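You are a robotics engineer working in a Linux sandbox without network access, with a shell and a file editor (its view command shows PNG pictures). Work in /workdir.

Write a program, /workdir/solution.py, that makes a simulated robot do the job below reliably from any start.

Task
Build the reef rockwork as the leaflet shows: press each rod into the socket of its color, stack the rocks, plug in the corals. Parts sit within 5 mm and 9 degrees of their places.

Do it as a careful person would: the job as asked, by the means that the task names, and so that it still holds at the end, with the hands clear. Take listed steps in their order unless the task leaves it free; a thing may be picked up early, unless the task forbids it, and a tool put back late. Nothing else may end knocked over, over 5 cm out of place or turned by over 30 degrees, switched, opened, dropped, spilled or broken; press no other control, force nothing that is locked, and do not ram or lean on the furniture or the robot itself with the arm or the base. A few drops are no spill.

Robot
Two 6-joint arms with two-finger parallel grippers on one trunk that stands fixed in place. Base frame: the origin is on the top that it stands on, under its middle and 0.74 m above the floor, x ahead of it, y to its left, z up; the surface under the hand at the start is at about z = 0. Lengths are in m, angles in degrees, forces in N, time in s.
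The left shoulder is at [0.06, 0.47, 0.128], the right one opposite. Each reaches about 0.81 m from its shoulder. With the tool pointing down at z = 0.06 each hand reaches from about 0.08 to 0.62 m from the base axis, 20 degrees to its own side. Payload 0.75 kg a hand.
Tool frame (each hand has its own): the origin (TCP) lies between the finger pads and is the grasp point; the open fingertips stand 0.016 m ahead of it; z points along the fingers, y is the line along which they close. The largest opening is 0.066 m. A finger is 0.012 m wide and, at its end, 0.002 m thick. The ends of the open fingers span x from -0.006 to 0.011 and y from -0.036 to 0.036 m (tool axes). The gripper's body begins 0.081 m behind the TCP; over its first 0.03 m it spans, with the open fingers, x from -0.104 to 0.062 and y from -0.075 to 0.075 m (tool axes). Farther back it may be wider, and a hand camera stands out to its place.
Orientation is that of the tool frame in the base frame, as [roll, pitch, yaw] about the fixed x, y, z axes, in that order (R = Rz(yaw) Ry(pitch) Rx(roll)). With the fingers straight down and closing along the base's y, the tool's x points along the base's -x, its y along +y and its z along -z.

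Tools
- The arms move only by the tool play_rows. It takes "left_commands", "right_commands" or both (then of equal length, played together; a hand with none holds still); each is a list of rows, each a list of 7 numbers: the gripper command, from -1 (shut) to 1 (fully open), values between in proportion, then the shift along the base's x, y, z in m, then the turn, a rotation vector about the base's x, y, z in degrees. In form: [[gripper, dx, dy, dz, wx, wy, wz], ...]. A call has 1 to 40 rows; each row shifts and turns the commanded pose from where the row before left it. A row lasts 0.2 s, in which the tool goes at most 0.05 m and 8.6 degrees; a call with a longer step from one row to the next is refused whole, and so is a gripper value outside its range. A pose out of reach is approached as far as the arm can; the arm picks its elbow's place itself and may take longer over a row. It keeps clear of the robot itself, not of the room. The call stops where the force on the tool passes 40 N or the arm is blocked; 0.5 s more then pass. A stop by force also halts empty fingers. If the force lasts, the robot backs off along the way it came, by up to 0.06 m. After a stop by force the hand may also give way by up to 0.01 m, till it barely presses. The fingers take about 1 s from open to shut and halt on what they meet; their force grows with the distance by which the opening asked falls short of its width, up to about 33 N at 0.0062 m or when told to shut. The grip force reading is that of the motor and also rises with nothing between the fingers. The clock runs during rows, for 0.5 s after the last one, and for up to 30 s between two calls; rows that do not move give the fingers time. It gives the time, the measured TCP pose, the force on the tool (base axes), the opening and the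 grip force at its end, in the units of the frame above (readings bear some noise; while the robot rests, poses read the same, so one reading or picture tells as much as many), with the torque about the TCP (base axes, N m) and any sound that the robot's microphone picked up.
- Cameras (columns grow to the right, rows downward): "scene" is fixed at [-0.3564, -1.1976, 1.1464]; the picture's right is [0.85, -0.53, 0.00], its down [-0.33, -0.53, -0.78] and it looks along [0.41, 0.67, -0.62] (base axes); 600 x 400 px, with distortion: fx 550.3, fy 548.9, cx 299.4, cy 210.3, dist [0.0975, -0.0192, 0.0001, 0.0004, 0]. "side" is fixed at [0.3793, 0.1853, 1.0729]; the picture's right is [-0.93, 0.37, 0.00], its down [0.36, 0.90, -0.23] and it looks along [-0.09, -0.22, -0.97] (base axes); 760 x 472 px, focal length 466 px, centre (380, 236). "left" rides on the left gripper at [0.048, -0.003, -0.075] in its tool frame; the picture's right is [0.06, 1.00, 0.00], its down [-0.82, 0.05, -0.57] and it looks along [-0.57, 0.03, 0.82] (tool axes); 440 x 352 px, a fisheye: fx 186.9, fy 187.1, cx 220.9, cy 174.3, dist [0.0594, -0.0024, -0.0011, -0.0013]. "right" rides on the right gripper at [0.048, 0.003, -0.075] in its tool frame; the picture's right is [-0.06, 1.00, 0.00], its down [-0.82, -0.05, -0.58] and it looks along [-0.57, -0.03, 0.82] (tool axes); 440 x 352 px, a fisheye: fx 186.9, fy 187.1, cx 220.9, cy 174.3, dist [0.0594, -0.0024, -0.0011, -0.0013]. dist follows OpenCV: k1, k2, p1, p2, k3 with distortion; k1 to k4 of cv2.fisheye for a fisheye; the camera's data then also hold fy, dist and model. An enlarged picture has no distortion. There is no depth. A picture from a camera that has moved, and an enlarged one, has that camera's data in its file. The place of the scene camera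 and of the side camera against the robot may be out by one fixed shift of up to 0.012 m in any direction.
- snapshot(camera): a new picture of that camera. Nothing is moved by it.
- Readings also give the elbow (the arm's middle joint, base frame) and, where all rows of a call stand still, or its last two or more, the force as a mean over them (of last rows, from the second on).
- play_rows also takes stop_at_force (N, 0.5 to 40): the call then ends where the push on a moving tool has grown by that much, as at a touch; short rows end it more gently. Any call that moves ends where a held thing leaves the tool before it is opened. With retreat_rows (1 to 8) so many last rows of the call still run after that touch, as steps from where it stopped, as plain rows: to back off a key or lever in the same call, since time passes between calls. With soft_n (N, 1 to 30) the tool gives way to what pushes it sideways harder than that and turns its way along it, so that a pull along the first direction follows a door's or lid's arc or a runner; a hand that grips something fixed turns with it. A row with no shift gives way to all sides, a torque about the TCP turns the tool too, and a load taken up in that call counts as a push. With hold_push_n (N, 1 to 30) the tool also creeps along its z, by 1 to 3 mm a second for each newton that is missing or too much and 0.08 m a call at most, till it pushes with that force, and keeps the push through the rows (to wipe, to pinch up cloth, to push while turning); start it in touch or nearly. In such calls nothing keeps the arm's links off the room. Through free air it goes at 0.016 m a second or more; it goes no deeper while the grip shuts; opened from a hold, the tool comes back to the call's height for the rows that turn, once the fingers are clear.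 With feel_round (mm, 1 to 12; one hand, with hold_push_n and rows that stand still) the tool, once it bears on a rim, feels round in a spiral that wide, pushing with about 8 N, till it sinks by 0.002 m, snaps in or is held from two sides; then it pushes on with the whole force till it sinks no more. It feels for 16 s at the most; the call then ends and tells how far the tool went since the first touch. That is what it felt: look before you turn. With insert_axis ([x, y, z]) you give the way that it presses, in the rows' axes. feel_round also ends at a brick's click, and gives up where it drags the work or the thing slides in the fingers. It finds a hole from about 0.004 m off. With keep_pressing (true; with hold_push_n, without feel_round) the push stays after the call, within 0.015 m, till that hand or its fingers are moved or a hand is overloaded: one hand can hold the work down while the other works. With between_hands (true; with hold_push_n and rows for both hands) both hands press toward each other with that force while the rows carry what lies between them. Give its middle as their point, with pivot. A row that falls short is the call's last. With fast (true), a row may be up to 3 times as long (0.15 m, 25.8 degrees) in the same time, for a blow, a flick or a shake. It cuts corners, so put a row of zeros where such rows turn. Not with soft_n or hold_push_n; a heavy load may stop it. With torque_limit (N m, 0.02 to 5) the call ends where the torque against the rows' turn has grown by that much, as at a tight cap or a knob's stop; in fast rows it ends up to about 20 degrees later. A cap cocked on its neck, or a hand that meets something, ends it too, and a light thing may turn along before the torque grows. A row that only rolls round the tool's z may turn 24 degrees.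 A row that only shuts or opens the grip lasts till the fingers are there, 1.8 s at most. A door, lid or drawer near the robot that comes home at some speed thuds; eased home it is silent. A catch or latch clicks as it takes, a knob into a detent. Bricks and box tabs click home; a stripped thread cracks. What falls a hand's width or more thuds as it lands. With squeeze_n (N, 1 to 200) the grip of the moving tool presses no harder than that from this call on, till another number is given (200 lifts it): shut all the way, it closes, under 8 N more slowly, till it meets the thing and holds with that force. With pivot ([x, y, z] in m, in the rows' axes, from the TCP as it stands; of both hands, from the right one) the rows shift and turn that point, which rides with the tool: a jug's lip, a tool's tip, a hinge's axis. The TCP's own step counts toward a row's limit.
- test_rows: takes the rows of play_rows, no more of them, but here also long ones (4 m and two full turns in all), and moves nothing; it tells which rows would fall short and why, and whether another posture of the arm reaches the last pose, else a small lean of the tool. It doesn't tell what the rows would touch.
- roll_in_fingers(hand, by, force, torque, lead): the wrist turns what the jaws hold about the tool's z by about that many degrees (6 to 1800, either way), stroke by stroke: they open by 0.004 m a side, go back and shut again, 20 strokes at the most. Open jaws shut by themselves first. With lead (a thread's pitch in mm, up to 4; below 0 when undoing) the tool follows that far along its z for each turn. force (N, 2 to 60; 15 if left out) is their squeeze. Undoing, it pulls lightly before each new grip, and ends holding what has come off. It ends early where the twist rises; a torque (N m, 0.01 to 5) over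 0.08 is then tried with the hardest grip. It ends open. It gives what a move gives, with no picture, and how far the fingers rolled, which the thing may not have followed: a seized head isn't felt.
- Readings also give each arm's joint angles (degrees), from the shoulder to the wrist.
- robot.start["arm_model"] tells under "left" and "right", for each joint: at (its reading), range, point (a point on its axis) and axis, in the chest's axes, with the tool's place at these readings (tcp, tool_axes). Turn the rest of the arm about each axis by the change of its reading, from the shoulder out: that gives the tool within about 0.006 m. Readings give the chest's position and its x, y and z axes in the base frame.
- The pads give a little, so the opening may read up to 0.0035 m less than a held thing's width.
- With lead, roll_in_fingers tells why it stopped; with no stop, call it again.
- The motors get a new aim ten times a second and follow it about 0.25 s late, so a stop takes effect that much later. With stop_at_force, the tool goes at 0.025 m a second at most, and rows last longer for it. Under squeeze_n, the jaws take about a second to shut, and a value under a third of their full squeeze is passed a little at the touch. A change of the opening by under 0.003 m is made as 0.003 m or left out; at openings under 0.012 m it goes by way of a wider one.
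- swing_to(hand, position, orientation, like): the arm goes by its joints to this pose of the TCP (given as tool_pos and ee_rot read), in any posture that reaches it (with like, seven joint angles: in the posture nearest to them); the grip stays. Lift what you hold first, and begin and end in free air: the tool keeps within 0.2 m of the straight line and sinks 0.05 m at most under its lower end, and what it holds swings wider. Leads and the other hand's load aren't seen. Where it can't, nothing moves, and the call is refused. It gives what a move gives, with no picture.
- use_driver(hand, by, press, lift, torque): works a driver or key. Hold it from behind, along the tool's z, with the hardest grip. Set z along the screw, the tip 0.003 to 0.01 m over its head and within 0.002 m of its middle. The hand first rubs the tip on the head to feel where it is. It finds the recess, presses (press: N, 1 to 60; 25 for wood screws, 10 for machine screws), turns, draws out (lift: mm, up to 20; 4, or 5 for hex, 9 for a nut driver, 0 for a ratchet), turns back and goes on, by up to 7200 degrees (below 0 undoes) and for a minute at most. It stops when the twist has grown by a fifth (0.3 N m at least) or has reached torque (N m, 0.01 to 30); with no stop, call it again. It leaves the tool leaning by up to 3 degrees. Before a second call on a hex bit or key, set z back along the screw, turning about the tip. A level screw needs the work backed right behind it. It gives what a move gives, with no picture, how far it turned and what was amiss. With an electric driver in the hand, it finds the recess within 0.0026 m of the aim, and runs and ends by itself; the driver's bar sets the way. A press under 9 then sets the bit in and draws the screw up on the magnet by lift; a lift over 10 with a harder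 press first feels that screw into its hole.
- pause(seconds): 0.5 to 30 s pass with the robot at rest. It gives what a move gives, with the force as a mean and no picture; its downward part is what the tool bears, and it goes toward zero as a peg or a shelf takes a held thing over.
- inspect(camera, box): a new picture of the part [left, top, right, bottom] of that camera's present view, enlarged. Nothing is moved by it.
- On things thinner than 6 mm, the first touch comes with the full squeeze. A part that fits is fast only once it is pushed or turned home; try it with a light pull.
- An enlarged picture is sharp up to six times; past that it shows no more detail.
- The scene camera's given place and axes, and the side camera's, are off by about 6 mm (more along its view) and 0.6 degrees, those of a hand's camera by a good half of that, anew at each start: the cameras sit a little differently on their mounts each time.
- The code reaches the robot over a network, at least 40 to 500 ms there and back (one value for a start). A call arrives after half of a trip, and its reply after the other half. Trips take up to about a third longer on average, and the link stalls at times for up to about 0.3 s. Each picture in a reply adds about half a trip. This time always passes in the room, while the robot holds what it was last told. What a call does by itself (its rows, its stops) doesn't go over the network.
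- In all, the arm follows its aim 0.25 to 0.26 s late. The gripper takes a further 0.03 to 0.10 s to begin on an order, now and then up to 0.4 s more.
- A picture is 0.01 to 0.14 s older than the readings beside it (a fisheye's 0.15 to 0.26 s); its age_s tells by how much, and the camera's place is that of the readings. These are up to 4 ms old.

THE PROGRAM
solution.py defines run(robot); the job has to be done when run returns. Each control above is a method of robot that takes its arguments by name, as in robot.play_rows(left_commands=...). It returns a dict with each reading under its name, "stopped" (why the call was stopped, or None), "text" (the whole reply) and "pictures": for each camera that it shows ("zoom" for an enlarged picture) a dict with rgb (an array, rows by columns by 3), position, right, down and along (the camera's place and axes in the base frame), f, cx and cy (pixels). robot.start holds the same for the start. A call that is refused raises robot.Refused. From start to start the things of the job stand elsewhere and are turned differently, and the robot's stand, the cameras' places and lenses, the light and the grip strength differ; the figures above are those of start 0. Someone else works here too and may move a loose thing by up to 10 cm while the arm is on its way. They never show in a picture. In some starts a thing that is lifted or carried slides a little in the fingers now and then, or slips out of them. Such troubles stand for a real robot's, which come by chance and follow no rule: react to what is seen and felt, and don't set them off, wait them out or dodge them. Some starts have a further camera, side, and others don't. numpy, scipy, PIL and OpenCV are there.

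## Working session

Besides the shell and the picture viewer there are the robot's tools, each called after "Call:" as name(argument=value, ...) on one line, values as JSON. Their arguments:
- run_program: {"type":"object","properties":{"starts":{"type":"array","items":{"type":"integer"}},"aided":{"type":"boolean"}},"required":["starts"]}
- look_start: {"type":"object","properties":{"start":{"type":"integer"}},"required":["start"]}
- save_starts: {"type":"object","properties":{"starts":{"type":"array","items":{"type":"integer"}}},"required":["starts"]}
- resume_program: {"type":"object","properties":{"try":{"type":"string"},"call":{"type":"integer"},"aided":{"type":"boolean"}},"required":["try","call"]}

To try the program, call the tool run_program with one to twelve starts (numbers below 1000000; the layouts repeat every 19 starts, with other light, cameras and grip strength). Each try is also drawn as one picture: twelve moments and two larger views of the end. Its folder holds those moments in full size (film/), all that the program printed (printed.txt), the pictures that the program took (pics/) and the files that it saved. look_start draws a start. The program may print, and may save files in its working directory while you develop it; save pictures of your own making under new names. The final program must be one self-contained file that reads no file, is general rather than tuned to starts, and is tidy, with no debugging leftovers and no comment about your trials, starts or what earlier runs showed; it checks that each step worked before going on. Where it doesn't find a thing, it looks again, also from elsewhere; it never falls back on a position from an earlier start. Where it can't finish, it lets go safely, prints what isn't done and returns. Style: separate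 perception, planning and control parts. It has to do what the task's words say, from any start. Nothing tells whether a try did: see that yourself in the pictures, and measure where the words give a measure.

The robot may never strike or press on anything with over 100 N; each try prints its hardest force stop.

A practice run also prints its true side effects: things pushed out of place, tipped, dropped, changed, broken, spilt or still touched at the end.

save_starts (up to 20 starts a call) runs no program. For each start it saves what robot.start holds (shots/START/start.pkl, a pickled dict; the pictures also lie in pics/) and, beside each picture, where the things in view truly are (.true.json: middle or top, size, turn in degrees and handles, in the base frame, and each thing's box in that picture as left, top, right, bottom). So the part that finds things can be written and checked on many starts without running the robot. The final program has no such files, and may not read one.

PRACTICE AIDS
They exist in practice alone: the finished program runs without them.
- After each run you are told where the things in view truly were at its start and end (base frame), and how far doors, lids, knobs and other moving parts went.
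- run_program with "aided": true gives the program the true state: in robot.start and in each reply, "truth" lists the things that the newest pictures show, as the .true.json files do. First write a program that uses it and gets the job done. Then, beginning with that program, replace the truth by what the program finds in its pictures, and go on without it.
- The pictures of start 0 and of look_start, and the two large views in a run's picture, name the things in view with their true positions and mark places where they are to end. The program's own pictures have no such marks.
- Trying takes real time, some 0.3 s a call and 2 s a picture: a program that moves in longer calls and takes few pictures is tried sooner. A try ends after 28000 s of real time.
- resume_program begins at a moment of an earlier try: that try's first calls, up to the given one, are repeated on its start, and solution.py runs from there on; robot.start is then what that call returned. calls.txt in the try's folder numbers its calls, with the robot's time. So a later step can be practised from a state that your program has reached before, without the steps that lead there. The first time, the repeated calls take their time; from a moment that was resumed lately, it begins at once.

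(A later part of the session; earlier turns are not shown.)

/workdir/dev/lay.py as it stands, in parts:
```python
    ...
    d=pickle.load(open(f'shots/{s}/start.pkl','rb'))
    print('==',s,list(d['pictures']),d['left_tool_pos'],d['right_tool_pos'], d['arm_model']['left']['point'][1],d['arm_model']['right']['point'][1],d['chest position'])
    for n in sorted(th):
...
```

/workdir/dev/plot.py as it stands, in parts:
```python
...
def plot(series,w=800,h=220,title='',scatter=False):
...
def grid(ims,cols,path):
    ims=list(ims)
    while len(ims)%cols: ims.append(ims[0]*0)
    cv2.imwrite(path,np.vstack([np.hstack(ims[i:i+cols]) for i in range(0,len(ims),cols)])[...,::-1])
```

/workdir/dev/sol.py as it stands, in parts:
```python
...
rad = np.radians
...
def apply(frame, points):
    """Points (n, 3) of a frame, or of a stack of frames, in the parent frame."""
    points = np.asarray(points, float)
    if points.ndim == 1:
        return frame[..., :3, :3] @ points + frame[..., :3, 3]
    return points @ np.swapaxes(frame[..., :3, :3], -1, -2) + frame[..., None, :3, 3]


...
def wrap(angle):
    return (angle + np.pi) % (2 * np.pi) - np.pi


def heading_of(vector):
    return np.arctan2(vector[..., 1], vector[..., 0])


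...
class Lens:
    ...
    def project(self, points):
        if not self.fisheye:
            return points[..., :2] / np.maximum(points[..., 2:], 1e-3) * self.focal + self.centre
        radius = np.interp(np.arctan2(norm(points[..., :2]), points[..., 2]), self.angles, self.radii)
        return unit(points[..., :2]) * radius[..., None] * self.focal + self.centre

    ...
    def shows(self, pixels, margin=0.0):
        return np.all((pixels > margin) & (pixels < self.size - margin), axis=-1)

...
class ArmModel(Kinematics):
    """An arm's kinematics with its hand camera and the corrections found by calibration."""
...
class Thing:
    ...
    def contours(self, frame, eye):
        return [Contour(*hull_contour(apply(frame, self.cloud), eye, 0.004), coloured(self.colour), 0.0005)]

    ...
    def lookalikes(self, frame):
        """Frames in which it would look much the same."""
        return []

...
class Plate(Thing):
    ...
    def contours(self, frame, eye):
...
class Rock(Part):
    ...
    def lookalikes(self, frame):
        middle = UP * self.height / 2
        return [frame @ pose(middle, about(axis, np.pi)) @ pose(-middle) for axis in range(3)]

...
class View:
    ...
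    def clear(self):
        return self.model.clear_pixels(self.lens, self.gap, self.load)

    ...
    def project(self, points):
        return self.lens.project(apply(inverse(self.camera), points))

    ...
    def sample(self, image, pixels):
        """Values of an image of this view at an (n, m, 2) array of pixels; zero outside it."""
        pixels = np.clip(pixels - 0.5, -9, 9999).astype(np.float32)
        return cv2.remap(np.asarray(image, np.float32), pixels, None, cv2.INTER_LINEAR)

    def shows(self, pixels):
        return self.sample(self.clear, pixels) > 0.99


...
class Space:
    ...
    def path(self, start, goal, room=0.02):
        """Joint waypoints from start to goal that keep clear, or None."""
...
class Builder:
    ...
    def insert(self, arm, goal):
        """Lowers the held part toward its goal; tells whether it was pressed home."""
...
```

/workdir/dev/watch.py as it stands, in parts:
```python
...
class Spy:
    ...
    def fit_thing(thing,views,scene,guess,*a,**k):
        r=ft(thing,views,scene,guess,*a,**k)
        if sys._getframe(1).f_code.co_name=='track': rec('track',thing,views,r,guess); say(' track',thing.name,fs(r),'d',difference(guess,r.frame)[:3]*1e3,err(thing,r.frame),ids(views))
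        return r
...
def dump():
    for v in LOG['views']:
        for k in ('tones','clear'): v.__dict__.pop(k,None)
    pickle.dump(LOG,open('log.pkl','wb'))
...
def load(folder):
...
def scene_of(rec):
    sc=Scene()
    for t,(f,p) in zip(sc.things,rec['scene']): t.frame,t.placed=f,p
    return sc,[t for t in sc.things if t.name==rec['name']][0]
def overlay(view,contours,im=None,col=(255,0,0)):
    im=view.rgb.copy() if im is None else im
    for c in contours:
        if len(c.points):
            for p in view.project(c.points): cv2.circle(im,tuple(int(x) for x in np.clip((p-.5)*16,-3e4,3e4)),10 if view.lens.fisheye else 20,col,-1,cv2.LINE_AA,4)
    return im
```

```bash
cd /workdir; cat > /tmp/tr.sh <<'E'
#!/bin/bash
# folder lo hi [width]
awk -v a=$2 -v b=$3 '$1>=a && $1<=b' /workdir/runs/$1/trace.txt | sed -E 's/ +/ /g; s/\((-?[0-9.]+) (-?[0-9.]+) (-?[0-9.]+)\)/(\1,\2,\3)/g' | cut -c1-${4:-300}
E
chmod +x /tmp/tr.sh; /tmp/tr.sh 027_start1010 78 290 | grep -v -E "track (holder|.* rock)|locate" | cut -c1-330 | tail -62
```

```text
 167 368 track yellow rod a0.94 s0.69 n93 d [-1.3 -0.1 0.1] err [1.2 0.8 0.1] tilt 0/0 [59, 60]
 167 368 track plate a0.45 s0.45 n355 d [-1.6 -6.4 0. ] err [-1.4 -5.3 0. ] tilt 0/0 yaw 4 [59, 60]
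 167 368 track green rod a0.00 s0.00 n0 d [0. 0. 0.] err [2.4 1.1 0. ] tilt 0/0 [59, 60]
 167 368 carry left pitch 20 roll 0 1s
 170 375 close a0.96 s0.72 n51 d [0.1 0.3 0.2] err [1.2 1. 0.3] tilt 0/0 61
 172 379 settle [ 0.3 0.2 -0.5]
 174 382 down [0.2 1.1 0.7] 0:0(0.2,1.0,0.6)
 177 386 held a0.97 s0.43 n37 gap 8.7 d [ 1. 0.2 -0.2] [ 0.5 0.4 -0.2] err [1.4 1.6 0.5] tilt 1/1 62
 181 394 plate a0.69 s0.10 n77 err [ 2.1 0.9 -0. ] tilt 0/0 yaw -1 [63, 64]
 184 397 held a1.00 s0.44 n38 gap 8.7 d [ 1. 0.3 -0.2] [ 0.4 0.4 -0.2] err [ 0.7 0.8 -0.1] tilt 1/0 66
 188 406 settle [-0.6 -1.2 0.6]
 196 416 !! None ['heard: snap']
 197 418 down [-0.6 -1.2 16.6] 0:2(-0.7,-0.6,13.6) 0:4(-0.2,-0.8,11.5) 0:6(-0.6,-1.2,11.1) 5:1(-1.9,2.0,4.5) 0:2(-1.4,1.2,1.9) 0:4(-1.4,0.3,1.0) 0:5(-1.0,-0.6,1.0) 5:12(-0.7,-0.6,-0.3) 0:-1(-0.9,-0.5,-0.3)
 203 428 built yellow rod a0.95 s0.77 n123 d [-1.7 0.2 0. ] err [0.1 1.1 0. ] tilt 0/2 [67, 68]
 203 428 check True 0.0 0.0 0.0 TRUE [ 0.3 -0.1 -0. ] t2
 203 428 == green rod real 401
 203 428 carry left pitch 20 roll 0 1s
 208 440 track green rod a0.97 s0.75 n126 d [-0.3 -0.2 -0.5] err [ 2.3 1. -0.5] tilt 0/0 [69, 70]
 208 440 carry left pitch 20 roll 0 1s
 211 446 close a1.00 s0.74 n59 d [ 0.1 -0.9 -0.2] err [ 2.4 0.2 -0.8] tilt 0/0 71
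 213 450 settle [-0.6 -0.2 0.3]
 216 454 down [-1.8 1.6 1.3] 0:-1(-0.3,1.1,0.2) 0:-1(-0.4,0.8,1.6)
 219 458 held a0.98 s0.51 n50 gap 8.7 d [ 0.9 0.4 -0.3] [ 0.4 0.7 -0.1] err [ 1.6 0.1 44.9] tilt 1/0 72
 223 466 plate a1.00 s0.11 n88 err [ 0.5 1.2 -0. ] tilt 0/0 yaw -1 [73, 74]
 226 470 held a1.00 s0.52 n51 gap 8.7 d [ 1.1 0.4 -0.7] [ 0.3 0.6 -0.2] err [ 233.4 -274.1 25. ] tilt 1/0 76
 230 479 settle [ 0.4 -0.3 1.7]
 232 481 !! None ['heard: snap']
 233 483 down [ 0.4 -0.3 17.7] 0:6(0.8,-0.6,17.5) 5:10(1.3,-1.4,16.5) 0:-0(1.5,-1.5,16.5)
 235 484 held a0.85 s0.54 n53 gap 8.7 d [ 4. 0.3 -0.6] [ 0.4 1.7 -0.2] err [ 1.3 -0.3 15.5] tilt 1/0 77
 237 488 settle [-0.5 0.8 -0.4]
 242 495 down [-0.5 0.8 15.6] 0:9(-0.1,0.4,15.5) 5:12(0.1,0.1,15.5) 7:12(0.0,0.2,15.5) 9:15(-0.1,0.1,15.5) 0:3(-0.1,0.2,15.4)
 243 495 held a0.81 s0.54 n53 gap 8.7 d [ 3.4 0.3 -0.9] [ 0.3 1.4 -0.2] err [ 1.3 -1.5 15.8] tilt 0/0 78
 245 497 held a0.81 s0.54 n53 gap 8.7 d [ 3.3 0.3 -0.9] [ 0.3 1.4 -0.2] err [ 1.4 -1.5 15.8] tilt 0/0 79
 249 505 settle [ 1.2 1.7 -0.2]
 253 511 down [ 1.2 1.7 15.8] 0:1(1.3,1.7,15.8) 5:10(1.3,1.4,15.8) 9:14(1.6,1.4,15.8) 0:0(1.4,1.9,15.7)
 254 511 held a0.77 s0.53 n52 gap 8.7 d [ 3.3 0.2 -0.9] [ 0.4 1.3 -0.2] err [ 1. -1.9 15.9] tilt 0/0 80
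 256 513 held a0.79 s0.53 n52 gap 8.7 d [ 3.1 0.2 -0.9] [ 0.4 1.3 -0.2] err [ 1.1 -1.9 15.9] tilt 0/0 81
 259 519 settle [-0.6 0.1 -0.3]
 263 524 down [-0.6 0.1 15.7] 0:10(-0.2,-0.3,15.6) 4:11(-0.2,-0.4,15.6) 7:14(-0.4,-0.2,15.6) 0:-0(-0.7,0.3,15.6)
 264 524 held a0.81 s0.54 n53 gap 8.7 d [ 3.5 0.2 -1. ] [ 0.4 1.4 -0.2] err [ 2. -2.2 15.9] tilt 0/0 82
 266 526 held a0.85 s0.54 n53 gap 8.7 d [ 4.1 0.3 -0.9] [ 0.4 1.7 -0.2] err [ 2. -1.9 15.5] tilt 0/0 83
 270 534 settle [ 1.8 0.8 -0.6]
 275 541 down [ 1.8 0.8 15.4] 0:7(2.2,0.1,15.4) 5:11(2.3,0.1,15.5) 7:12(1.9,0.3,15.4) 9:14(2.0,0.5,15.4) 0:-2(2.0,0.6,15.4)
 276 541 held a0.81 s0.55 n54 gap 8.7 d [ 3.6 0.3 -1. ] [ 0.4 1.4 -0.2] err [ 1.5 -1.1 15.7] tilt 0/0 84
 277 543 PRINT green rod: it does not go in
 279 547 ** moved rock base plate [0.265, 0.047, 0.009] -11.0 0 -> [0.268, 0.042, 0.03] -12.0 8
 279 547 ** moved yellow rod [0.28, 0.044, 0.04] -45.0 0 -> [0.279, 0.041, 0.063] -46.0 8
 280 549 == green rod real 514
 281 552 ** moved rock base plate [0.269, 0.042, 0.031] -12.0 8 -> [0.247, 0.032, 0.068] -14.0 22
 281 552 ** moved orange rod [0.17, 0.064, 0.064] -130.0 172 -> [0.143, 0.055, 0.076] -130.0 158
 281 552 ** moved yellow rod [0.279, 0.04, 0.064] -46.0 8 -> [0.249, 0.03, 0.102] -49.0 22
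 283 555 ** moved rock base plate [0.247, 0.032, 0.068] -14.0 22 -> [0.3, 0.078, 0.063] 1.0 21
 283 555 ** moved orange rod [0.143, 0.055, 0.076] -130.0 158 -> [0.194, 0.077, 0.072] -116.0 159
 283 555 ** moved yellow rod [0.249, 0.03, 0.102] -49.0 22 -> [0.302, 0.078, 0.097] -35.0 21
 284 555 plate a0.08 s0.09 n79 err [-24.6 -34.3 -54. ] tilt 0/21 yaw -13 [85, 86]
 284 555 supports FAIL
 285 559 !! stopped in row 5 (left hand): the held thing left the tool; the commanded pose is now the measured one ['stopped in row 5 (left hand): the held thing left the tool; the commanded pose is now the measured one']
 285 559 ** moved rock base plate [0.3, 0.078, 0.063] 1.0 21 -> [0.364, 0.132, 0.027] 26.0 18
 285 559 ** moved orange rod [0.194, 0.077, 0.072] -116.0 159 -> [0.284, 0.077, 0.071] -94.0 162
 285 559 ** moved yellow rod [0.302, 0.078, 0.097] -35.0 21 -> [0.381, 0.13, 0.057] -6.0 18
 285 559 PRINT green rod: the left arm was stopped: stopped in row 5 (left hand): the held thing left the tool; the commanded pose is now the measured one
 288 564 == green rod real 529
```

View /workdir/runs/027_start1010/film.png

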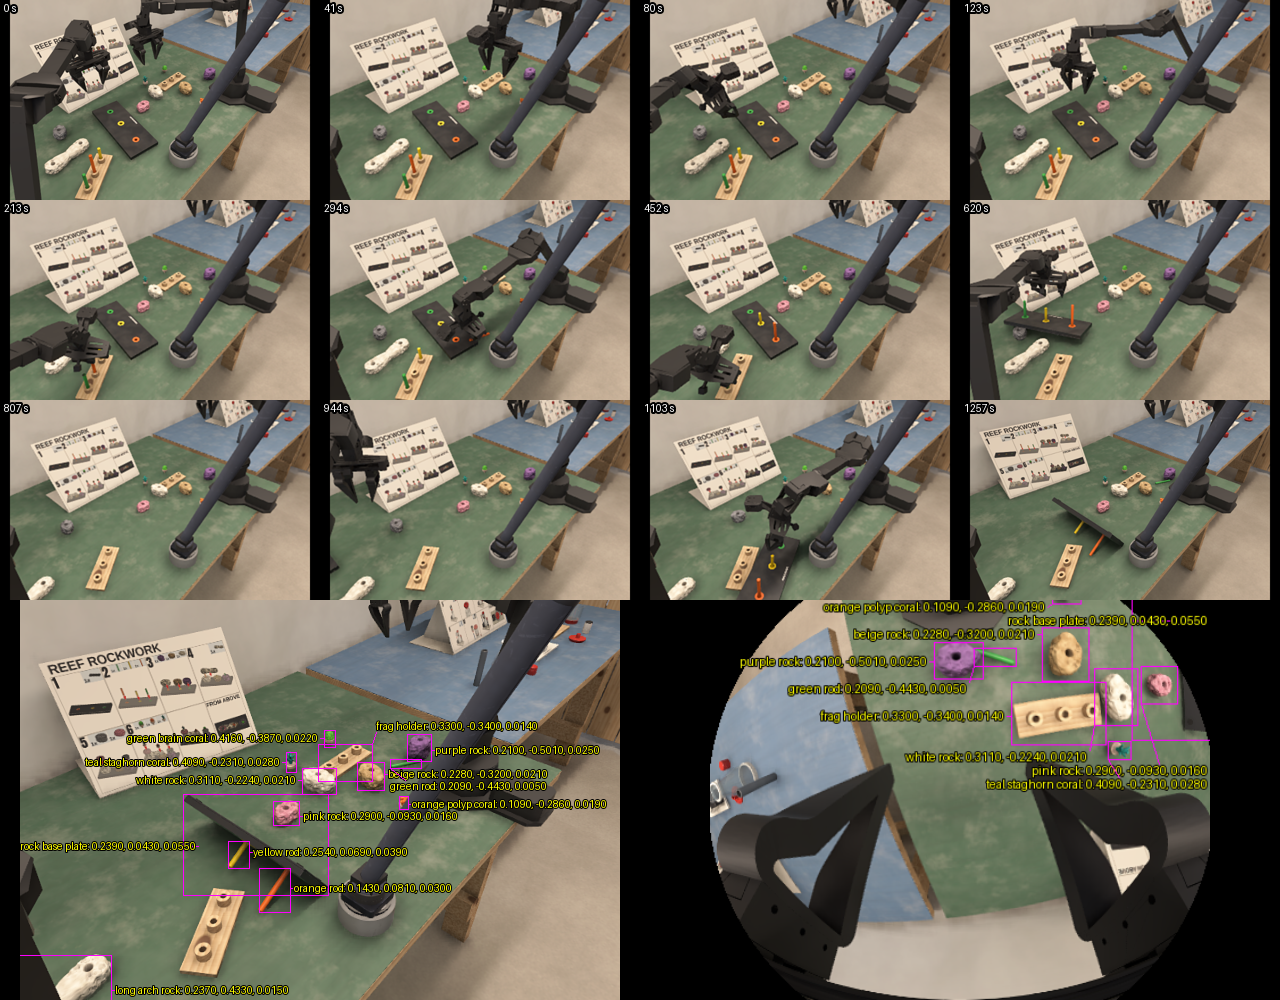

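```bash
cd /workdir && cat > /tmp/vh.py <<'E'
import sys; sys.path.insert(0,'/workdir/dev')
from watch import *
import plot
# folder view ids: raw view with the fit that used it and the mask's border
L=load(sys.argv[1]); ims=[]
for i in map(int,sys.argv[2:]):
    v=L['V'][i]; im=v.rgb.copy()
    cs,_=cv2.findContours(v.clear.astype(np.uint8),cv2.RETR_LIST,cv2.CHAIN_APPROX_NONE); cv2.drawContours(im,cs,-1,(0,255,255),1)
    rs=[r for r in L['fits'] if i in r['views'] and r['fit'] and len(r['views'])<4]
    for r in rs[:1]:
        sc,t=scene_of(r); im=overlay(v,t.contours(r['fit'].frame,v.eye),im)
    if v.lens.fisheye: im=im[:,44:396]
    ims.append(cv2.resize(im,(400,400),interpolation=cv2.INTER_AREA))
plot.grid(ims,min(len(ims),4 if len(ims)>6 else 3),'/tmp/a.png')
E
python3 /tmp/vh.py 027_start1010 62 66 72 76 77 75; /tmp/tr.sh 027_start1010 78 166 | grep -v -E "track (holder|.* rock)" | cut -c1-250
```

```text
 79 202 close a0.96 s0.78 n71 d [ 0.4 -0.7 -0.6] err [ 2.7 0.3 -0.5] tilt 0/0 35
 82 208 settle [ 0.7 -0.1 -0.1]
 84 211 down [-2.1 1.7 0.4] 0:-0(-2.5,2.3,1.1)
 87 215 held a0.95 s0.56 n64 gap 8.7 d [ 0.7 0.8 -0.1] [-0.3 0.5 0.1] err [ 2.4 0.6 -0.9] tilt 0/0 36
 88 220 !! stopped in row 11 (left hand): the held thing left the tool; the commanded pose is now the measured one ['stopped in row 11 (left hand): the held thing left the tool; the commanded pose is now the measured one']
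 88 220 PRINT orange rod: the left arm was stopped: stopped in row 11 (left hand): the held thing left the tool; the commanded pose is now the measured one
 92 227 == orange rod real 235
 117 268 locate orange rod a0.97 s1.00 n495 err [0.6 1.1 0.4] tilt 74/106 1s 
 117 268 built orange rod a0.11 s0.47 n629 d [-0.5 -0.5 0. ] err [57.9 69.6 38. ] tilt 0/106 [37, 38, 39, 40, 41, 42, 43, 44, 45, 46, 47, 48]
 117 268 carry right pitch 60 roll 0 1s
 121 280 track orange rod a1.00 s0.82 n229 d [-0.3 0. -0.7] err [ 0.8 1.2 -0.7] tilt 74/106 [49, 50]
 121 280 track plate a0.83 s0.47 n279 d [ 0.6 -0.4 0. ] err [0.9 0.1 0. ] tilt 0/0 yaw -1 [49, 50]
 121 280 carry right pitch 60 roll 0 1s
 124 287 close a1.00 s1.00 n146 d [0.3 0.2 0. ] err [ 1. 1.3 -0.1] tilt 74/106 51
 127 293 settle [ 0.3 1.1 -0.8]
 132 300 down [0.1 0.5 2.7] 0:-1(0.9,-0.2,1.4) 0:0(-0.1,0.2,1.1) 5:3(0.7,-1.6,-2.2) 0:-0(0.6,-2.7,-1.7)
 135 303 held a1.00 s0.59 n87 gap 8.7 d [-0.1 -0.2 0.3] [-0.1 -0.2 0.3] err [0.6 0.5 0.4] tilt 74/105 52
 139 314 plate a1.00 s0.09 n59 err [ 0.2 1.1 -0. ] tilt 0/0 yaw -0 [53, 54]
 142 319 held a1.00 s0.59 n87 gap 8.7 d [-0.1 -0.1 2.1] [-0.3 -0.5 0.2] err [-0. 1.7 -0.7] tilt 0/178 56
 146 328 settle [-0.4 -0.6 -0. ]
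 154 338 !! None ['heard: snap']
 155 340 down [-0.4 -0.6 16. ] 0:1(-0.0,-0.1,12.3) 0:3(-0.7,0.7,9.8) 0:1(-0.9,0.7,9.7) 5:1(-0.7,-0.2,1.8) 0:3(-0.5,1.2,0.6) 0:1(-0.5,1.2,0.6) 5:6(-0.6,1.5,0.4) 10:14(-0.6,1.2,-0.6) 0:-0(-0.7,1.3,-0.7)
 161 351 built orange rod a0.95 s0.85 n196 d [ 0.2 -0.3 0.5] err [1.3 0.6 0.5] tilt 0/180 [57, 58]
 161 351 check True 0.0 0.0 0.0 TRUE [-0.9 0.7 -0. ] t180
 161 351 == yellow rod real 336
 161 351 carry left pitch 20 roll 0 1s
```

View /tmp/a.png

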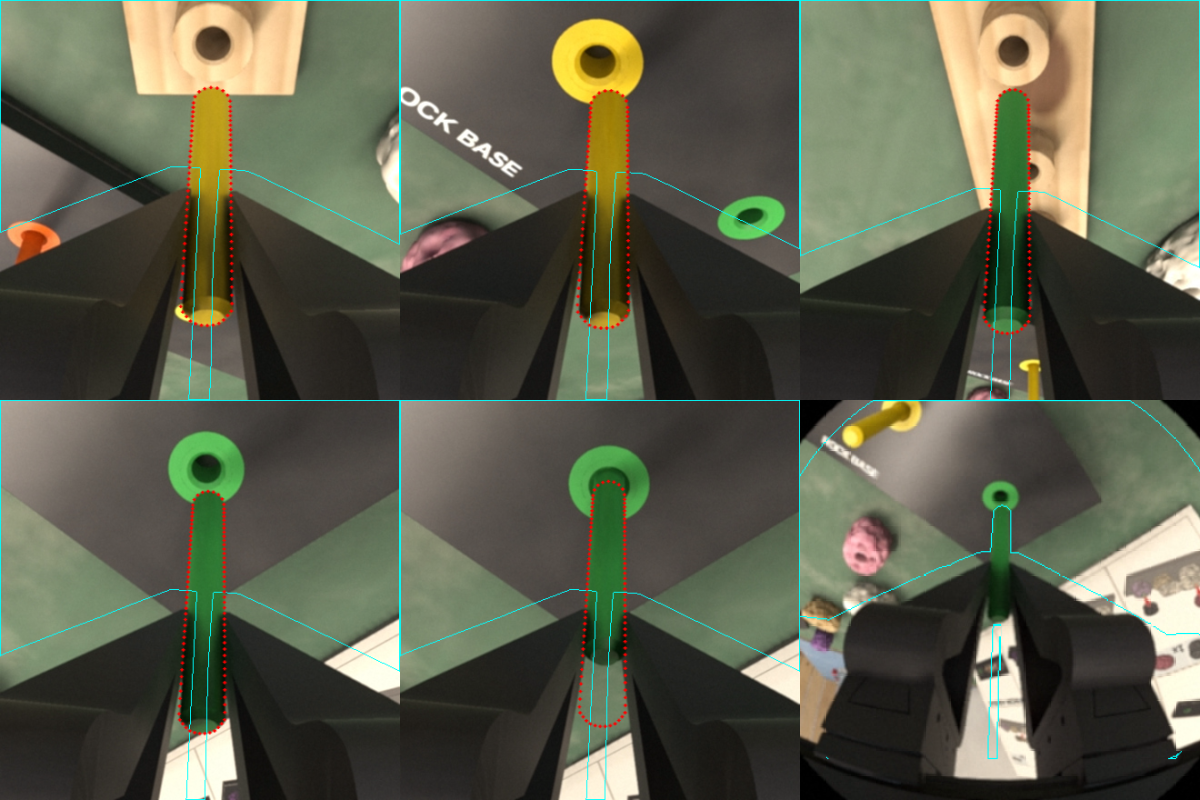

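```bash
cd /workdir && for f in 1009 1013 1023 1010; do echo $f; grep -A3 " close " runs/027_start$f/trace.txt | grep -E "down|PRINT|!!" | sed -E 's/ +/ /g; s/\((-?[0-9.]+) (-?[0-9.]+) (-?[0-9.]+)\)/(\1,\2,\3)/g' | cut -c1-200 | head -17; done
```

```text
1009
 88 226 down [-1.2 2.3 1.9] 0:1(-0.4,1.3,0.9) 0:1(-0.6,1.3,0.8) 5:2(-1.6,3.4,-1.6) 0:-2(-2.1,5.3,-2.0)
 88 226 PRINT orange rod: the fingers met something
 105 262 down [-1.6 2. 1.8] 0:-1(-1.3,2.1,-0.8) 0:-1(-3.6,1.3,0.2)
 147 351 down [ 0.3 -0.2 5.4] 0:0(1.0,0.8,5.4) 5:1(-0.1,-3.0,-3.8) 0:-2(-0.4,-4.0,-4.4)
 147 351 PRINT yellow rod: the fingers met something
 166 399 down [-1.6 1.6 1.8] 0:1(0.4,0.1,1.0) 0:2(0.5,-0.1,0.6) 0:-0(-0.4,0.7,0.0)
 205 473 down [-0.8 1.7 2.3] 0:-0(-0.4,1.4,-0.1) 0:-2(-0.5,1.9,0.1)
 249 561 down [-0.4 0.2 1.5] 0:2(-1.4,-0.2,-0.6) 0:-0(-2.2,-0.5,-0.8)
 299 648 down [-0.2 -0.7 22.3] 0:-3(-2.3,-3.7,35.9) 5:-1(-0.9,-1.2,49.6) 10:-1(-0.9,-3.9,60.5) 15:-2(1.9,1.1,71.3) 0:-2(1.2,-0.6,90.3)
 299 648 PRINT beige rock: the fingers met something
1013
 85 199 down [-2.2 1.7 2.9] 0:1(-1.8,0.9,1.2) 0:-0(-1.3,0.8,-0.1) 0:-1(-2.4,0.3,0.3)
 128 274 down [-1.2 2.4 1.2] 0:-0(-1.2,2.3,-0.4) 0:-0(-1.9,1.7,1.0)
 170 342 down [-1.4 0.3 1.5] 0:2(-1.6,0.4,0.4) 0:-1(-2.2,0.4,1.3)
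 211 408 down [ 1.6 -1.2 0.9] 0:1(1.0,-0.9,0.3) 0:0(1.1,-1.5,0.5)
 260 490 down [ 1.4 -2.3 3.8] 0:2(1.8,-1.6,2.4) 0:2(1.1,-1.0,1.3) 0:1(1.4,0.1,0.4) 0:-1(1.8,-0.8,0.6)
 308 568 down [-2.1 1.9 2.5] 0:1(-1.7,0.8,0.9) 0:0(-1.0,0.8,0.5) 0:-2(-0.6,1.1,0.8)
 355 647 down [ 0.4 -0.4 2.7] 0:2(-0.0,0.4,0.3) 0:-1(-0.9,0.5,0.3)
 395 711 down [-0.2 0.7 -0.1] 0:0(-0.9,1.5,-0.6)
 436 778 down [-0.6 -1.5 2. ] 0:-1(-1.3,-0.9,0.0) 0:-0(-1.1,-0.8,0.0)
 478 847 down [-0.4 0.6 2.1] 0:2(-1.3,-1.1,-1.8) 0:-0(-1.7,-2.0,-2.7)
 525 928 down [ 0.3 -1.4 1.8] 0:1(-0.3,-2.5,1.7) 5:0(-2.8,1.4,-5.2) 0:-1(-3.0,1.7,-5.4)
 525 928 PRINT teal staghorn coral: the fingers met something
 544 962 down [-0.3 2. 2.7] 0:-1(-1.5,-0.4,2.2) 5:1(-1.9,0.8,-4.0) 0:1(-1.8,-0.2,-3.8)
 553 975 down [-0.3 -0.4 1.7] 0:3(-0.2,-0.4,1.5) 5:8(-0.1,-0.5,1.5) 10:13(-0.0,-0.4,1.1) 15:20(-0.1,-0.6,0.5) 20:22(-0.1,-0.6,0.4) 25:26(-0.1,-0.5,0.3) 28:32(-0.0,-0.4,0.2) 0:2(-0.4,-0.5,0.7)
 573 1012 down [-0.2 -1.4 1.3] 0:1(-0.7,-1.6,-1.7) 0:-1(-0.8,-1.8,-1.7)
 631 1104 down [ 0.2 -0.1 2.5] 0:2(-0.1,-0.1,0.5) 0:-1(-0.3,-0.1,0.4)
 658 1164 down [-1.7 -1.6 1.2] 0:1(-1.5,-2.1,-1.4) 0:0(-1.7,-0.9,-1.2)
1023
 84 201 down [-0.4 0.5 0.9] 0:2(-0.6,-1.2,0.0) 0:-0(-1.1,-1.6,0.3)
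 127 282 down [-0.2 0.6 1.7] 0:1(-0.9,1.2,-0.7) 0:-1(-0.7,0.4,-0.2)
 194 390 down [-1.8 -0.6 1.8] 0:0(-1.8,-0.6,-0.2) 0:-0(-2.1,-0.7,0.3)
 236 466 down [0.4 0.3 4.3] 0:-0(-0.4,1.0,2.9) 0:0(0.9,-1.2,2.4) 5:0(-0.7,3.2,-7.5) 0:0(-0.3,2.8,-7.3)
 236 466 PRINT white rock: the fingers met something
 253 496 down [-2.2 1.7 2.9] 0:1(-0.1,0.9,2.9) 4:2(-1.6,2.8,-2.1) 0:-0(-2.0,3.7,-4.9)
 253 496 PRINT white rock: the fingers met something
 266 524 down [0.3 1. 0.7] 0:0(0.1,1.9,-0.2)
 312 609 down [-0.1 -0.6 0.9] 0:0(0.1,-1.1,-2.1) 0:-0(0.1,-1.2,-2.1)
 359 701 down [-1.2 -0.5 1.4] 0:1(-0.9,-0.5,-0.5) 0:-1(-0.8,-0.3,-0.5)
 405 796 down [ 1.3 -0.6 3.2] 0:2(1.1,-0.7,1.8) 0:1(1.3,-0.1,1.2) 4:1(-0.9,0.5,-1.8) 0:-1(-1.5,0.5,-1.9)
 447 873 down [0.6 0.3 1.9] 0:1(0.9,0.2,0.8) 0:-0(1.2,0.2,0.7)
 483 941 down [-0.2 1.9 2.2] 0:1(-0.3,0.6,0.8) 0:-1(-0.3,1.6,1.0)
 531 1037 down [-0.3 -0.7 2. ] 0:0(1.6,0.6,-0.2) 0:-1(1.6,1.3,-0.6)
 555 1086 down [-0.1 0. 1.9] 0:1(0.7,-1.7,0.5) 0:-0(1.2,-2.2,0.6)
 607 1174 down [-0.1 -0.4 2.9] 0:1(0.3,0.5,0.8) 0:1(1.0,-0.5,0.7) 0:1(1.2,-0.9,0.8)
 650 1243 down [-1. 1.5 2.9] 0:1(-0.9,0.4,1.2) 0:0(-1.4,0.3,-0.7) 0:-0(-1.5,0.7,-0.8)
1010
 84 211 down [-2.1 1.7 0.4] 0:-0(-2.5,2.3,1.1)
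 132 300 down [0.1 0.5 2.7] 0:-1(0.9,-0.2,1.4) 0:0(-0.1,0.2,1.1) 5:3(0.7,-1.6,-2.2) 0:-0(0.6,-2.7,-1.7)
 174 382 down [0.2 1.1 0.7] 0:0(0.2,1.0,0.6)
 216 454 down [-1.8 1.6 1.3] 0:-1(-0.3,1.1,0.2) 0:-1(-0.4,0.8,1.6)
 327 639 down [-1.2 0.7 2.1] 0:0(-1.2,-0.3,-0.1) 0:0(-1.0,-0.1,-0.1)
 361 700 down [-0.9 -0.4 1.4] 0:2(-1.3,-2.1,0.8) 4:1(-2.7,0.8,-3.2) 0:-1(-3.0,0.9,-3.4)
 445 857 down [-0.8 -0.9 3.2] 0:2(-0.7,0.4,1.2) 0:1(-0.1,-0.3,0.5) 0:-0(0.0,-0.5,0.5)
 526 1010 down [0.6 0.6 3.1] 0:0(-0.7,0.4,-0.5) 0:0(-0.2,0.4,-0.0)
 584 1125 down [ 0.8 -0. 2.7] 0:1(0.6,0.5,1.0) 0:0(-0.1,0.6,-0.4) 0:-0(0.9,0.4,-0.0)
```

```bash
cd /workdir && /tmp/tr.sh 027_start1009 262 316 200 | grep -v "track" | uniq -c | cut -c1-220 | tail -32; python3 - <<'E'
import sys; sys.path.insert(0,'/workdir/dev')
from watch import *
L=load('027_start1009')
for n,kw,o in L['calls']:
    if 290<=n<=299:
        r=np.array(kw['right_commands']); print(n,len(r),r[:,1:4].sum(0)*1e3,r[:,4:].sum(0),np.array(o['right_tool_pos'])*1e3,o['right_ee_rot'],o['right_joint angles'],o['time_s'],repr(o['text'][:60]))
E
```

```text
      1  274 600 down [-0.2 0.6 92. ] 0:-1(-0.2,0.2,88.5) 0:-1(0.3,0.5,86.0) 0:0(0.3,-0.2,83.1) 0:0(0.3,0.1,80.7) 0:0(0.6,-0.1,66.3) 0:-0(0.9,0.0,52.2) 0:-0(-0.7,-0.3,38.6) 0:0(-0.7,-0.2,24.0) 0:0(-0.4,-0.2,9
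      1  280 612 built white rock a0.85 s0.92 n254 d [-0.3 0. -0.6] err [-0.3 1.6 -0.6] tilt 1/0 yaw 1 [78, 79]
      1  280 612 check True 0.3 -0.6 1.1 TRUE [0.7 0.4 0. ] t0 y0
      1  280 612 == beige rock real 524
      1  281 612 accepts True
      1  281 612 carry right pitch -15 roll -7 0s
      1  286 622 accepts False
      1  287 622 accepts False
      1  288 622 accepts False
      1  289 622 accepts True
      1  289 622 carry right pitch 31 roll 12 1s
      1  291 634 close a0.96 s1.00 n138 d [ 1.3 -0.1 -0.2] err [4.6 0.9 0.3] tilt 0/0 yaw 1 82
      1  293 638 settle [0.1 0. 1. ]
      1  299 648 down [-0.2 -0.7 22.3] 0:-3(-2.3,-3.7,35.9) 5:-1(-0.9,-1.2,49.6) 10:-1(-0.9,-3.9,60.5) 15:-2(1.9,1.1,71.3) 0:-2(1.2,-0.6,90.3)
      1  299 648 PRINT beige rock: the fingers met something
      1  302 654 == beige rock real 553
      1  303 654 accepts False
      1  304 654 accepts True
      1  304 654 carry right pitch 31 roll 12 1s
      1  309 662 accepts False
      1  310 662 accepts False
      1  311 662 accepts False
      1  312 662 accepts False
      1  313 662 accepts False
      1  313 662 carry None 8s
      1  313 662 PRINT beige rock: no arm can take it
      1  316 680 == beige rock real 579
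      1  316 680 carry None 0s
290 28 [  11.3 -102.8  -32.9] [  5.4  66.8 156.7] [ 109.8 -335.    76.1] [159.6, 30.1, 15.3] [61.7, -5.8, 0.0, 136.2, 5.8, 85.0, -141.5] 633.7 'time_s: 633.7\nleft_tool_pos: [0.3227, 0.5201, 0.3161]\nleft_e'
292 2 [ 0.4 -0.1 -0.2] [ 1.9 -0.2 -0.7] [ 109.5 -336.5   74.1] [161.1, 30.0, 15.7] [61.0, -6.5, 0.0, 137.0, 6.2, 83.9, -142.5] 636.0 'time_s: 636.0\nleft_tool_pos: [0.3227, 0.5201, 0.3161]\nleft_e'
293 6 [0.2 0.6 0.7] [ 0.4 -0.2 -0.2] [ 110.  -335.1   76.8] [161.9, 29.2, 15.7] [60.9, -7.5, 0.0, 137.0, 6.3, 83.9, -142.1] 638.1 'time_s: 638.1\nleft_tool_pos: [0.3227, 0.5201, 0.3161]\nleft_e'
294 6 [ -0.8  -0.7 -41.4] [0.3 0.4 0.3] [ 109.4 -335.9   55.3] [162.0, 29.3, 15.9] [60.9, -4.3, 0.0, 138.9, 6.5, 78.8, -142.9] 639.8 'time_s: 639.8\nleft_tool_pos: [0.3227, 0.5201, 0.3161]\nleft_e'
295 4 [ 0.4  0.5 17.4] [-0.  -0.2 -0.1] [ 107.7 -338.7   68.8] [161.4, 30.3, 15.9] [60.8, -6.1, 0.0, 138.0, 6.5, 82.7, -143.0] 641.5 'time_s: 641.5\nleft_tool_pos: [0.3227, 0.5201, 0.3161]\nleft_e'
296 3 [ 2.2  2.9 12.6] [ 0.3 -0.7 -0.3] [ 109.1 -336.3   82.3] [161.7, 29.6, 15.6] [60.8, -8.2, 0.0, 136.6, 6.4, 85.4, -142.2] 643.1 'time_s: 643.1\nleft_tool_pos: [0.3227, 0.5201, 0.3161]\nleft_e'
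297 3 [-1.  -3.  10.6] [-0.3  0.2  0.3] [ 109.2 -338.9   93.1] [161.6, 29.6, 15.7] [60.6, -10.1, 0.0, 136.0, 6.2, 88.0, -142.1] 644.5 'time_s: 644.5\nleft_tool_pos: [0.3227, 0.5201, 0.3161]\nleft_e'
298 3 [ 1.8  5.  10.8] [ 0.6 -0.7 -0.1] [ 112.  -333.9  103.7] [161.9, 28.9, 15.3] [60.6, -10.9, 0.0, 134.1, 6.2, 90.0, -141.3] 646.0 'time_s: 646.0\nleft_tool_pos: [0.3227, 0.5201, 0.3161]\nleft_e'
299 4 [ 0.3 -1.2 19.1] [-0.2  0.3 -0.3] [ 111.5 -335.3  122.6] [161.5, 29.3, 15.2] [60.5, -13.0, 0.0, 132.1, 6.1, 94.5, -141.0] 647.7 'time_s: 647.7\nleft_tool_pos: [0.3227, 0.5201, 0.3161]\nleft_e'
```

```bash
cd /workdir && python3 - <<'E'
import sys; sys.path.insert(0,'/workdir/dev')
from watch import *
L=load('027_start1009')
for n,kw,o in L['calls']:
    if n==294: print(o['text'][-420:]); print(np.array(kw['right_commands'])[:,:4].round(4).tolist())
st=pickle.load(open('/workdir/shots/2/start.pkl','rb')); print(st['arm_model']['right']['range'])
m=ArmModel(st,'right'); print(np.degrees(m.stops))
v=L['V'][82]; print(np.degrees(v.motors),np.degrees(v.model.offsets))
out=pickle.load(open('/workdir/runs/026_start19/probe.pkl','rb'))
x=[]
for s,qs,t,g in out:
    x+=[(float(a),float(b)) for a,b in re.findall(r"short by ([\d.]+) m and ([\d.]+)",t)]
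x=np.array(x); print(np.percentile(x[:,0]*1e3,[0,5,25,50,100]),np.percentile(x[x[:,0]<.004,1],[0,50,100]) if (x[:,0]<.004).any() else '')
print([t for s,qs,t,g in out if 'short by' in t][3][:700])
E
```

```text
orce: 0.1
right_joint angles: [60.9, -4.3, 0.0, 138.9, 6.5, 78.8, -142.9]
right_elbow: [0.0779, -0.4379, 0.432]
right hand out of reach, approached as far as the arm can: row 4 (row 4: the arm would meet the robot's body; short by 0.008 m and 0.0 degrees)
right joints allow a turn about the tool's z of: [0.0, -30.0]
chest position: [-0.0001, 0.0, 0.1279]
chest axes: [[1.0, 0.0, 0.0], [0.0, 1.0, 0.0], [0.0, 0.0, 1.0]]
[[1.0, -0.0002, -0.0002, -0.0088], [1.0, -0.0001, -0.0001, -0.0081], [1.0, -0.0001, -0.0001, -0.0081], [1.0, -0.0001, -0.0001, -0.0081], [1.0, -0.0002, -0.0001, -0.0081], [1.0, 0.0, 0.0, 0.0]]
[[-175.0, 175.0], [-104.0, 70.0], [0.0, 0.0], [2.0, 178.0], [-175.0, 175.0], [-105.0, 126.0], [-175.0, 175.0]]
[[-175.   -92.8   -9.2 -175.  -105.  -175. ]
 [ 175.    81.2  166.8  175.   126.   175. ]]
[  61.5    5.6  124.8    5.8   85.1 -141.6] [-0.2  0.2 -0.6  3.3 -1.3 -1.2]
[ 3.  3.  5.  6. 23.] [0. 0. 0.]
left hand would fall short: row 19, 20, 21, 22, 23, 24, 25, 26, 27, 28, 29, 30, 31, 32, 33 (row 19: the arm would meet the robot's body; short by 0.006 m and 0.0 degrees; no clear posture reaches the last pose from here)
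```

```bash
cd /workdir && python3 - <<'E'
import sys; sys.path.insert(0,'/workdir/dev')
from watch import *
for f in ('027_start1009','027_start1010','027_start1013','027_start1023','023_start1009','023_start1013'):
    L=pickle.load(open(f'runs/{f}/log.pkl','rb')); t=0
    for n,kw,o in L['calls']:
        for l in o['text'].split('\n'):
            if 'out of reach' in l: print(f,n,len(list(kw.values())[0]),round(o['time_s']-t,1),l[50:200])
        t=o['time_s']
E
/tmp/tr.sh 027_start1023 1 999 170 | grep -E "long arch" | head -20
```

```text
027_start1009 294 6 1.7 arm can: row 4 (row 4: the arm would meet the robot's body; short by 0.008 m and 0.0 degrees)
023_start1009 259 3 3.3 arm can: row 2 (row 2: the arm would meet the robot's body; short by 0.015 m and 4.0 degrees)
023_start1009 265 5 2.7 arm can: row 4 (row 4: the arm would meet the robot's body; short by 0.003 m and 0.0 degrees)
023_start1009 273 4 3.1 arm can: row 2 (row 2: the arm would meet the robot's body; short by 0.006 m and 4.0 degrees)
023_start1009 281 3 3.5 arm can: row 2 (row 2: the arm would meet the robot's body; short by 0.016 m and 2.0 degrees)
023_start1009 289 5 3.8 arm can: row 4 (row 4: the arm would meet the robot's body; short by 0.011 m and 5.0 degrees)
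023_start1009 297 4 3.2 arm can: row 2 (row 2: the arm would meet the robot's body; short by 0.007 m and 4.0 degrees)
023_start1009 305 3 3.2 arm can: row 2 (row 2: the arm would meet the robot's body; short by 0.017 m and 7.0 degrees)
023_start1009 313 3 3.3 arm can: row 2 (row 2: the arm would meet the robot's body; short by 0.015 m and 3.0 degrees)
023_start1009 321 6 3.5 arm can: row 4 (row 4: the arm would meet the robot's body; short by 0.005 m and 7.0 degrees)
023_start1009 329 6 3.3 arm can: row 3 (row 3: the arm would meet the robot's body; short by 0.007 m and 7.0 degrees)
023_start1009 337 4 3.4 arm can: row 3 (row 3: the arm would meet the robot's body; short by 0.011 m and 4.0 degrees)
023_start1009 345 3 3.4 arm can: row 2 (row 2: the arm would meet the robot's body; short by 0.013 m and 2.0 degrees)
023_start1013 256 6 1.3 arm can: row 3 (row 3: the arm would meet the robot's body; short by 0.009 m and 0.0 degrees)
023_start1013 268 6 1.2 arm can: row 3 (row 3: the arm would meet the robot's body; short by 0.009 m and 0.0 degrees)
023_start1013 281 6 1.3 arm can: row 3 (row 3: the arm would meet the robot's body; short by 0.009 m and 0.0 degrees)
023_start1013 295 6 1.3 arm can: row 3 (row 3: the arm would meet the robot's body; short by 0.008 m and 0.0 degrees)
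023_start1013 307 6 1.3 arm can: row 3 (row 3: the arm would meet the robot's body; short by 0.008 m and 0.0 degrees)
023_start1013 319 6 1.3 arm can: row 3 (row 3: the arm would meet the robot's body; short by 0.009 m and 0.0 degrees)
023_start1013 332 6 1.3 arm can: row 3 (row 3: the arm would meet the robot's body; short by 0.008 m and 0.0 degrees)
023_start1013 345 6 1.3 arm can: row 3 (row 3: the arm would meet the robot's body; short by 0.006 m and 0.0 degrees)
023_start1013 358 6 1.3 arm can: row 3 (row 3: the arm would meet the robot's body; short by 0.008 m and 0.0 degrees)
023_start1013 371 6 1.4 arm can: row 3 (row 3: the arm would meet the robot's body; short by 0.01 m and 0.0 degrees)
023_start1013 383 6 1.3 arm can: row 3 (row 3: the arm would meet the robot's body; short by 0.01 m and 0.0 degrees)
023_start1013 397 6 1.3 arm can: row 3 (row 3: the arm would meet the robot's body; short by 0.009 m and 0.0 degrees)
 72 146 locate long arch rock a0.97 s1.00 n608 err [0.7 0.2 0.8] tilt 0/0 yaw -180 5s 
 76 185 track long arch rock a0.94 s0.75 n249 d [-0.1 0.3 0.9] err [0.6 0.5 0.9] tilt 0/0 yaw -180 [33, 34]
 119 266 track long arch rock a0.85 s0.56 n186 d [ 1.1 0.8 -0.2] err [ 1.8 1.2 -0.2] tilt 0/0 yaw -180 [43, 44]
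 184 373 track long arch rock a0.94 s0.78 n259 d [-0.8 -1. 0.4] err [1. 0.3 0.4] tilt 0/0 yaw -180 [57, 58]
 391 764 == long arch rock real 676
 396 781 track long arch rock a0.92 s0.93 n310 d [0. 0.4 0.3] err [1.1 0.7 0.3] tilt 0/0 yaw -180 [103, 104]
 434 847 built long arch rock a0.79 s0.98 n325 d [-0.2 0. 0.1] err [1.1 0.6 0.4] tilt 0/0 yaw 180 [111, 112]
 614 1186 built long arch rock a0.89 s0.48 n159 d [ 0.2 -0.6 0. ] err [1. 0.6 0.4] tilt 0/0 yaw 180 [152, 153]
 713 1354 END long arch rock [ 1.5 0.7 -0. ] t0 y-180
```

```bash
cd /workdir && cat > /tmp/s17.py <<'E'
import sys; sys.path.insert(0,'/workdir/dev')
from watch import *
for f in ['022_start19','023_start1022','023_start1024','027_start1013','027_start1023','027_start1010','027_start1009']:
    L=load(f); out=[]
    for r in L['fits']:
        if r['kind'] in('locate','track','close') and 'arch' in r['name'] and r['fit'] and r['fit'].seen>.6 and r['fit'].agreement>.6:
            sc,t=scene_of(r); V=L['V'][r['views']]
            fr=r['fit'].frame; ok=abs(wrap(heading_of(fr[:3,0])-rad(r['truth'][t.name]['yaw'])))<1
            two=[fr,t.lookalikes(fr)[2]]; two=two if ok else two[::-1]
            a,b=[fit_thing(t,V,sc,x) for x in two]
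            out.append('%s %.2f/%.2f %.2f/%.2f'%(r['kind'][0],a.agreement,b.agreement,a.misfit*1e3,b.misfit*1e3))
    print(f[9:],' | '.join(out[:7])); del L
E
python3 /tmp/s17.py
```

```text
19 l 0.85/0.86 0.85/0.83 | t 0.94/0.95 0.42/0.41 | c 0.91/0.92 0.41/0.40
1022 l 0.97/0.96 0.67/0.68 | t 0.92/0.89 0.54/0.58 | t 0.93/0.91 0.49/0.50 | t 0.93/0.95 0.44/0.42 | c 0.97/0.94 0.36/0.37
1024 l 0.80/0.82 0.92/0.89 | t 0.89/0.87 0.57/0.59 | t 0.70/0.68 0.79/0.80 | c 0.98/0.95 0.31/0.32
1013 l 0.87/0.88 0.77/0.75 | t 0.85/0.82 0.50/0.54 | t 0.93/0.93 0.40/0.40 | c 0.91/0.91 0.38/0.38
1023 l 0.96/0.98 0.62/0.61 | t 0.96/0.94 0.36/0.37 | t 0.94/0.94 0.49/0.45 | t 0.93/0.92 0.42/0.42 | c 0.92/0.92 0.38/0.39
1010 l 0.92/0.93 0.78/0.79 | t 0.91/0.90 0.42/0.43 | t 0.92/0.91 0.40/0.42
1009 l 0.90/0.90 0.71/0.73 | t 0.93/0.94 0.41/0.42
```

```bash
cd /workdir && cat > /tmp/s18.py <<'E'
import sys; sys.path.insert(0,'/workdir/dev')
from watch import *
tiles=[]
g=np.stack(np.meshgrid(np.arange(-.088,.088,.0004),np.arange(-.028,.028,.0004),[.0285]),-1)[:,:,0]
for f in ['022_start19','022_start334','023_start1022','023_start1024','027_start1013','027_start1023','027_start1010','027_start1009']:
    L=load(f); done=set()
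    for r in L['fits']:
        if r['kind'] in('track','close') and 'arch' in r['name'] and r['fit'] and r['fit'].seen>.6 and r['fit'].agreement>.8:
            sc,t=scene_of(r); fr=r['fit'].frame
            if abs(wrap(heading_of(fr[:3,0])-rad(r['truth'][t.name]['yaw'])))>1: fr=t.lookalikes(fr)[2]
            for v in L['V'][r['views']]:
                px=v.project(apply(fr,g)); tiles.append((f,r['kind'],v.sample(v.rgb,px),v.shows(px)))
    del L
pickle.dump(tiles,open('/tmp/arch.pkl','wb'))
import plot
sel=[t for t in tiles if t[1]=='close']+[t for t in tiles if t[1]=='track'][::4]
plot.grid([np.clip(t[2],0,255).astype(np.uint8) for t in sel[:15]],3,'/tmp/a.png'); print(len(tiles))
E
python3 /tmp/s18.py
```

```text
34
```

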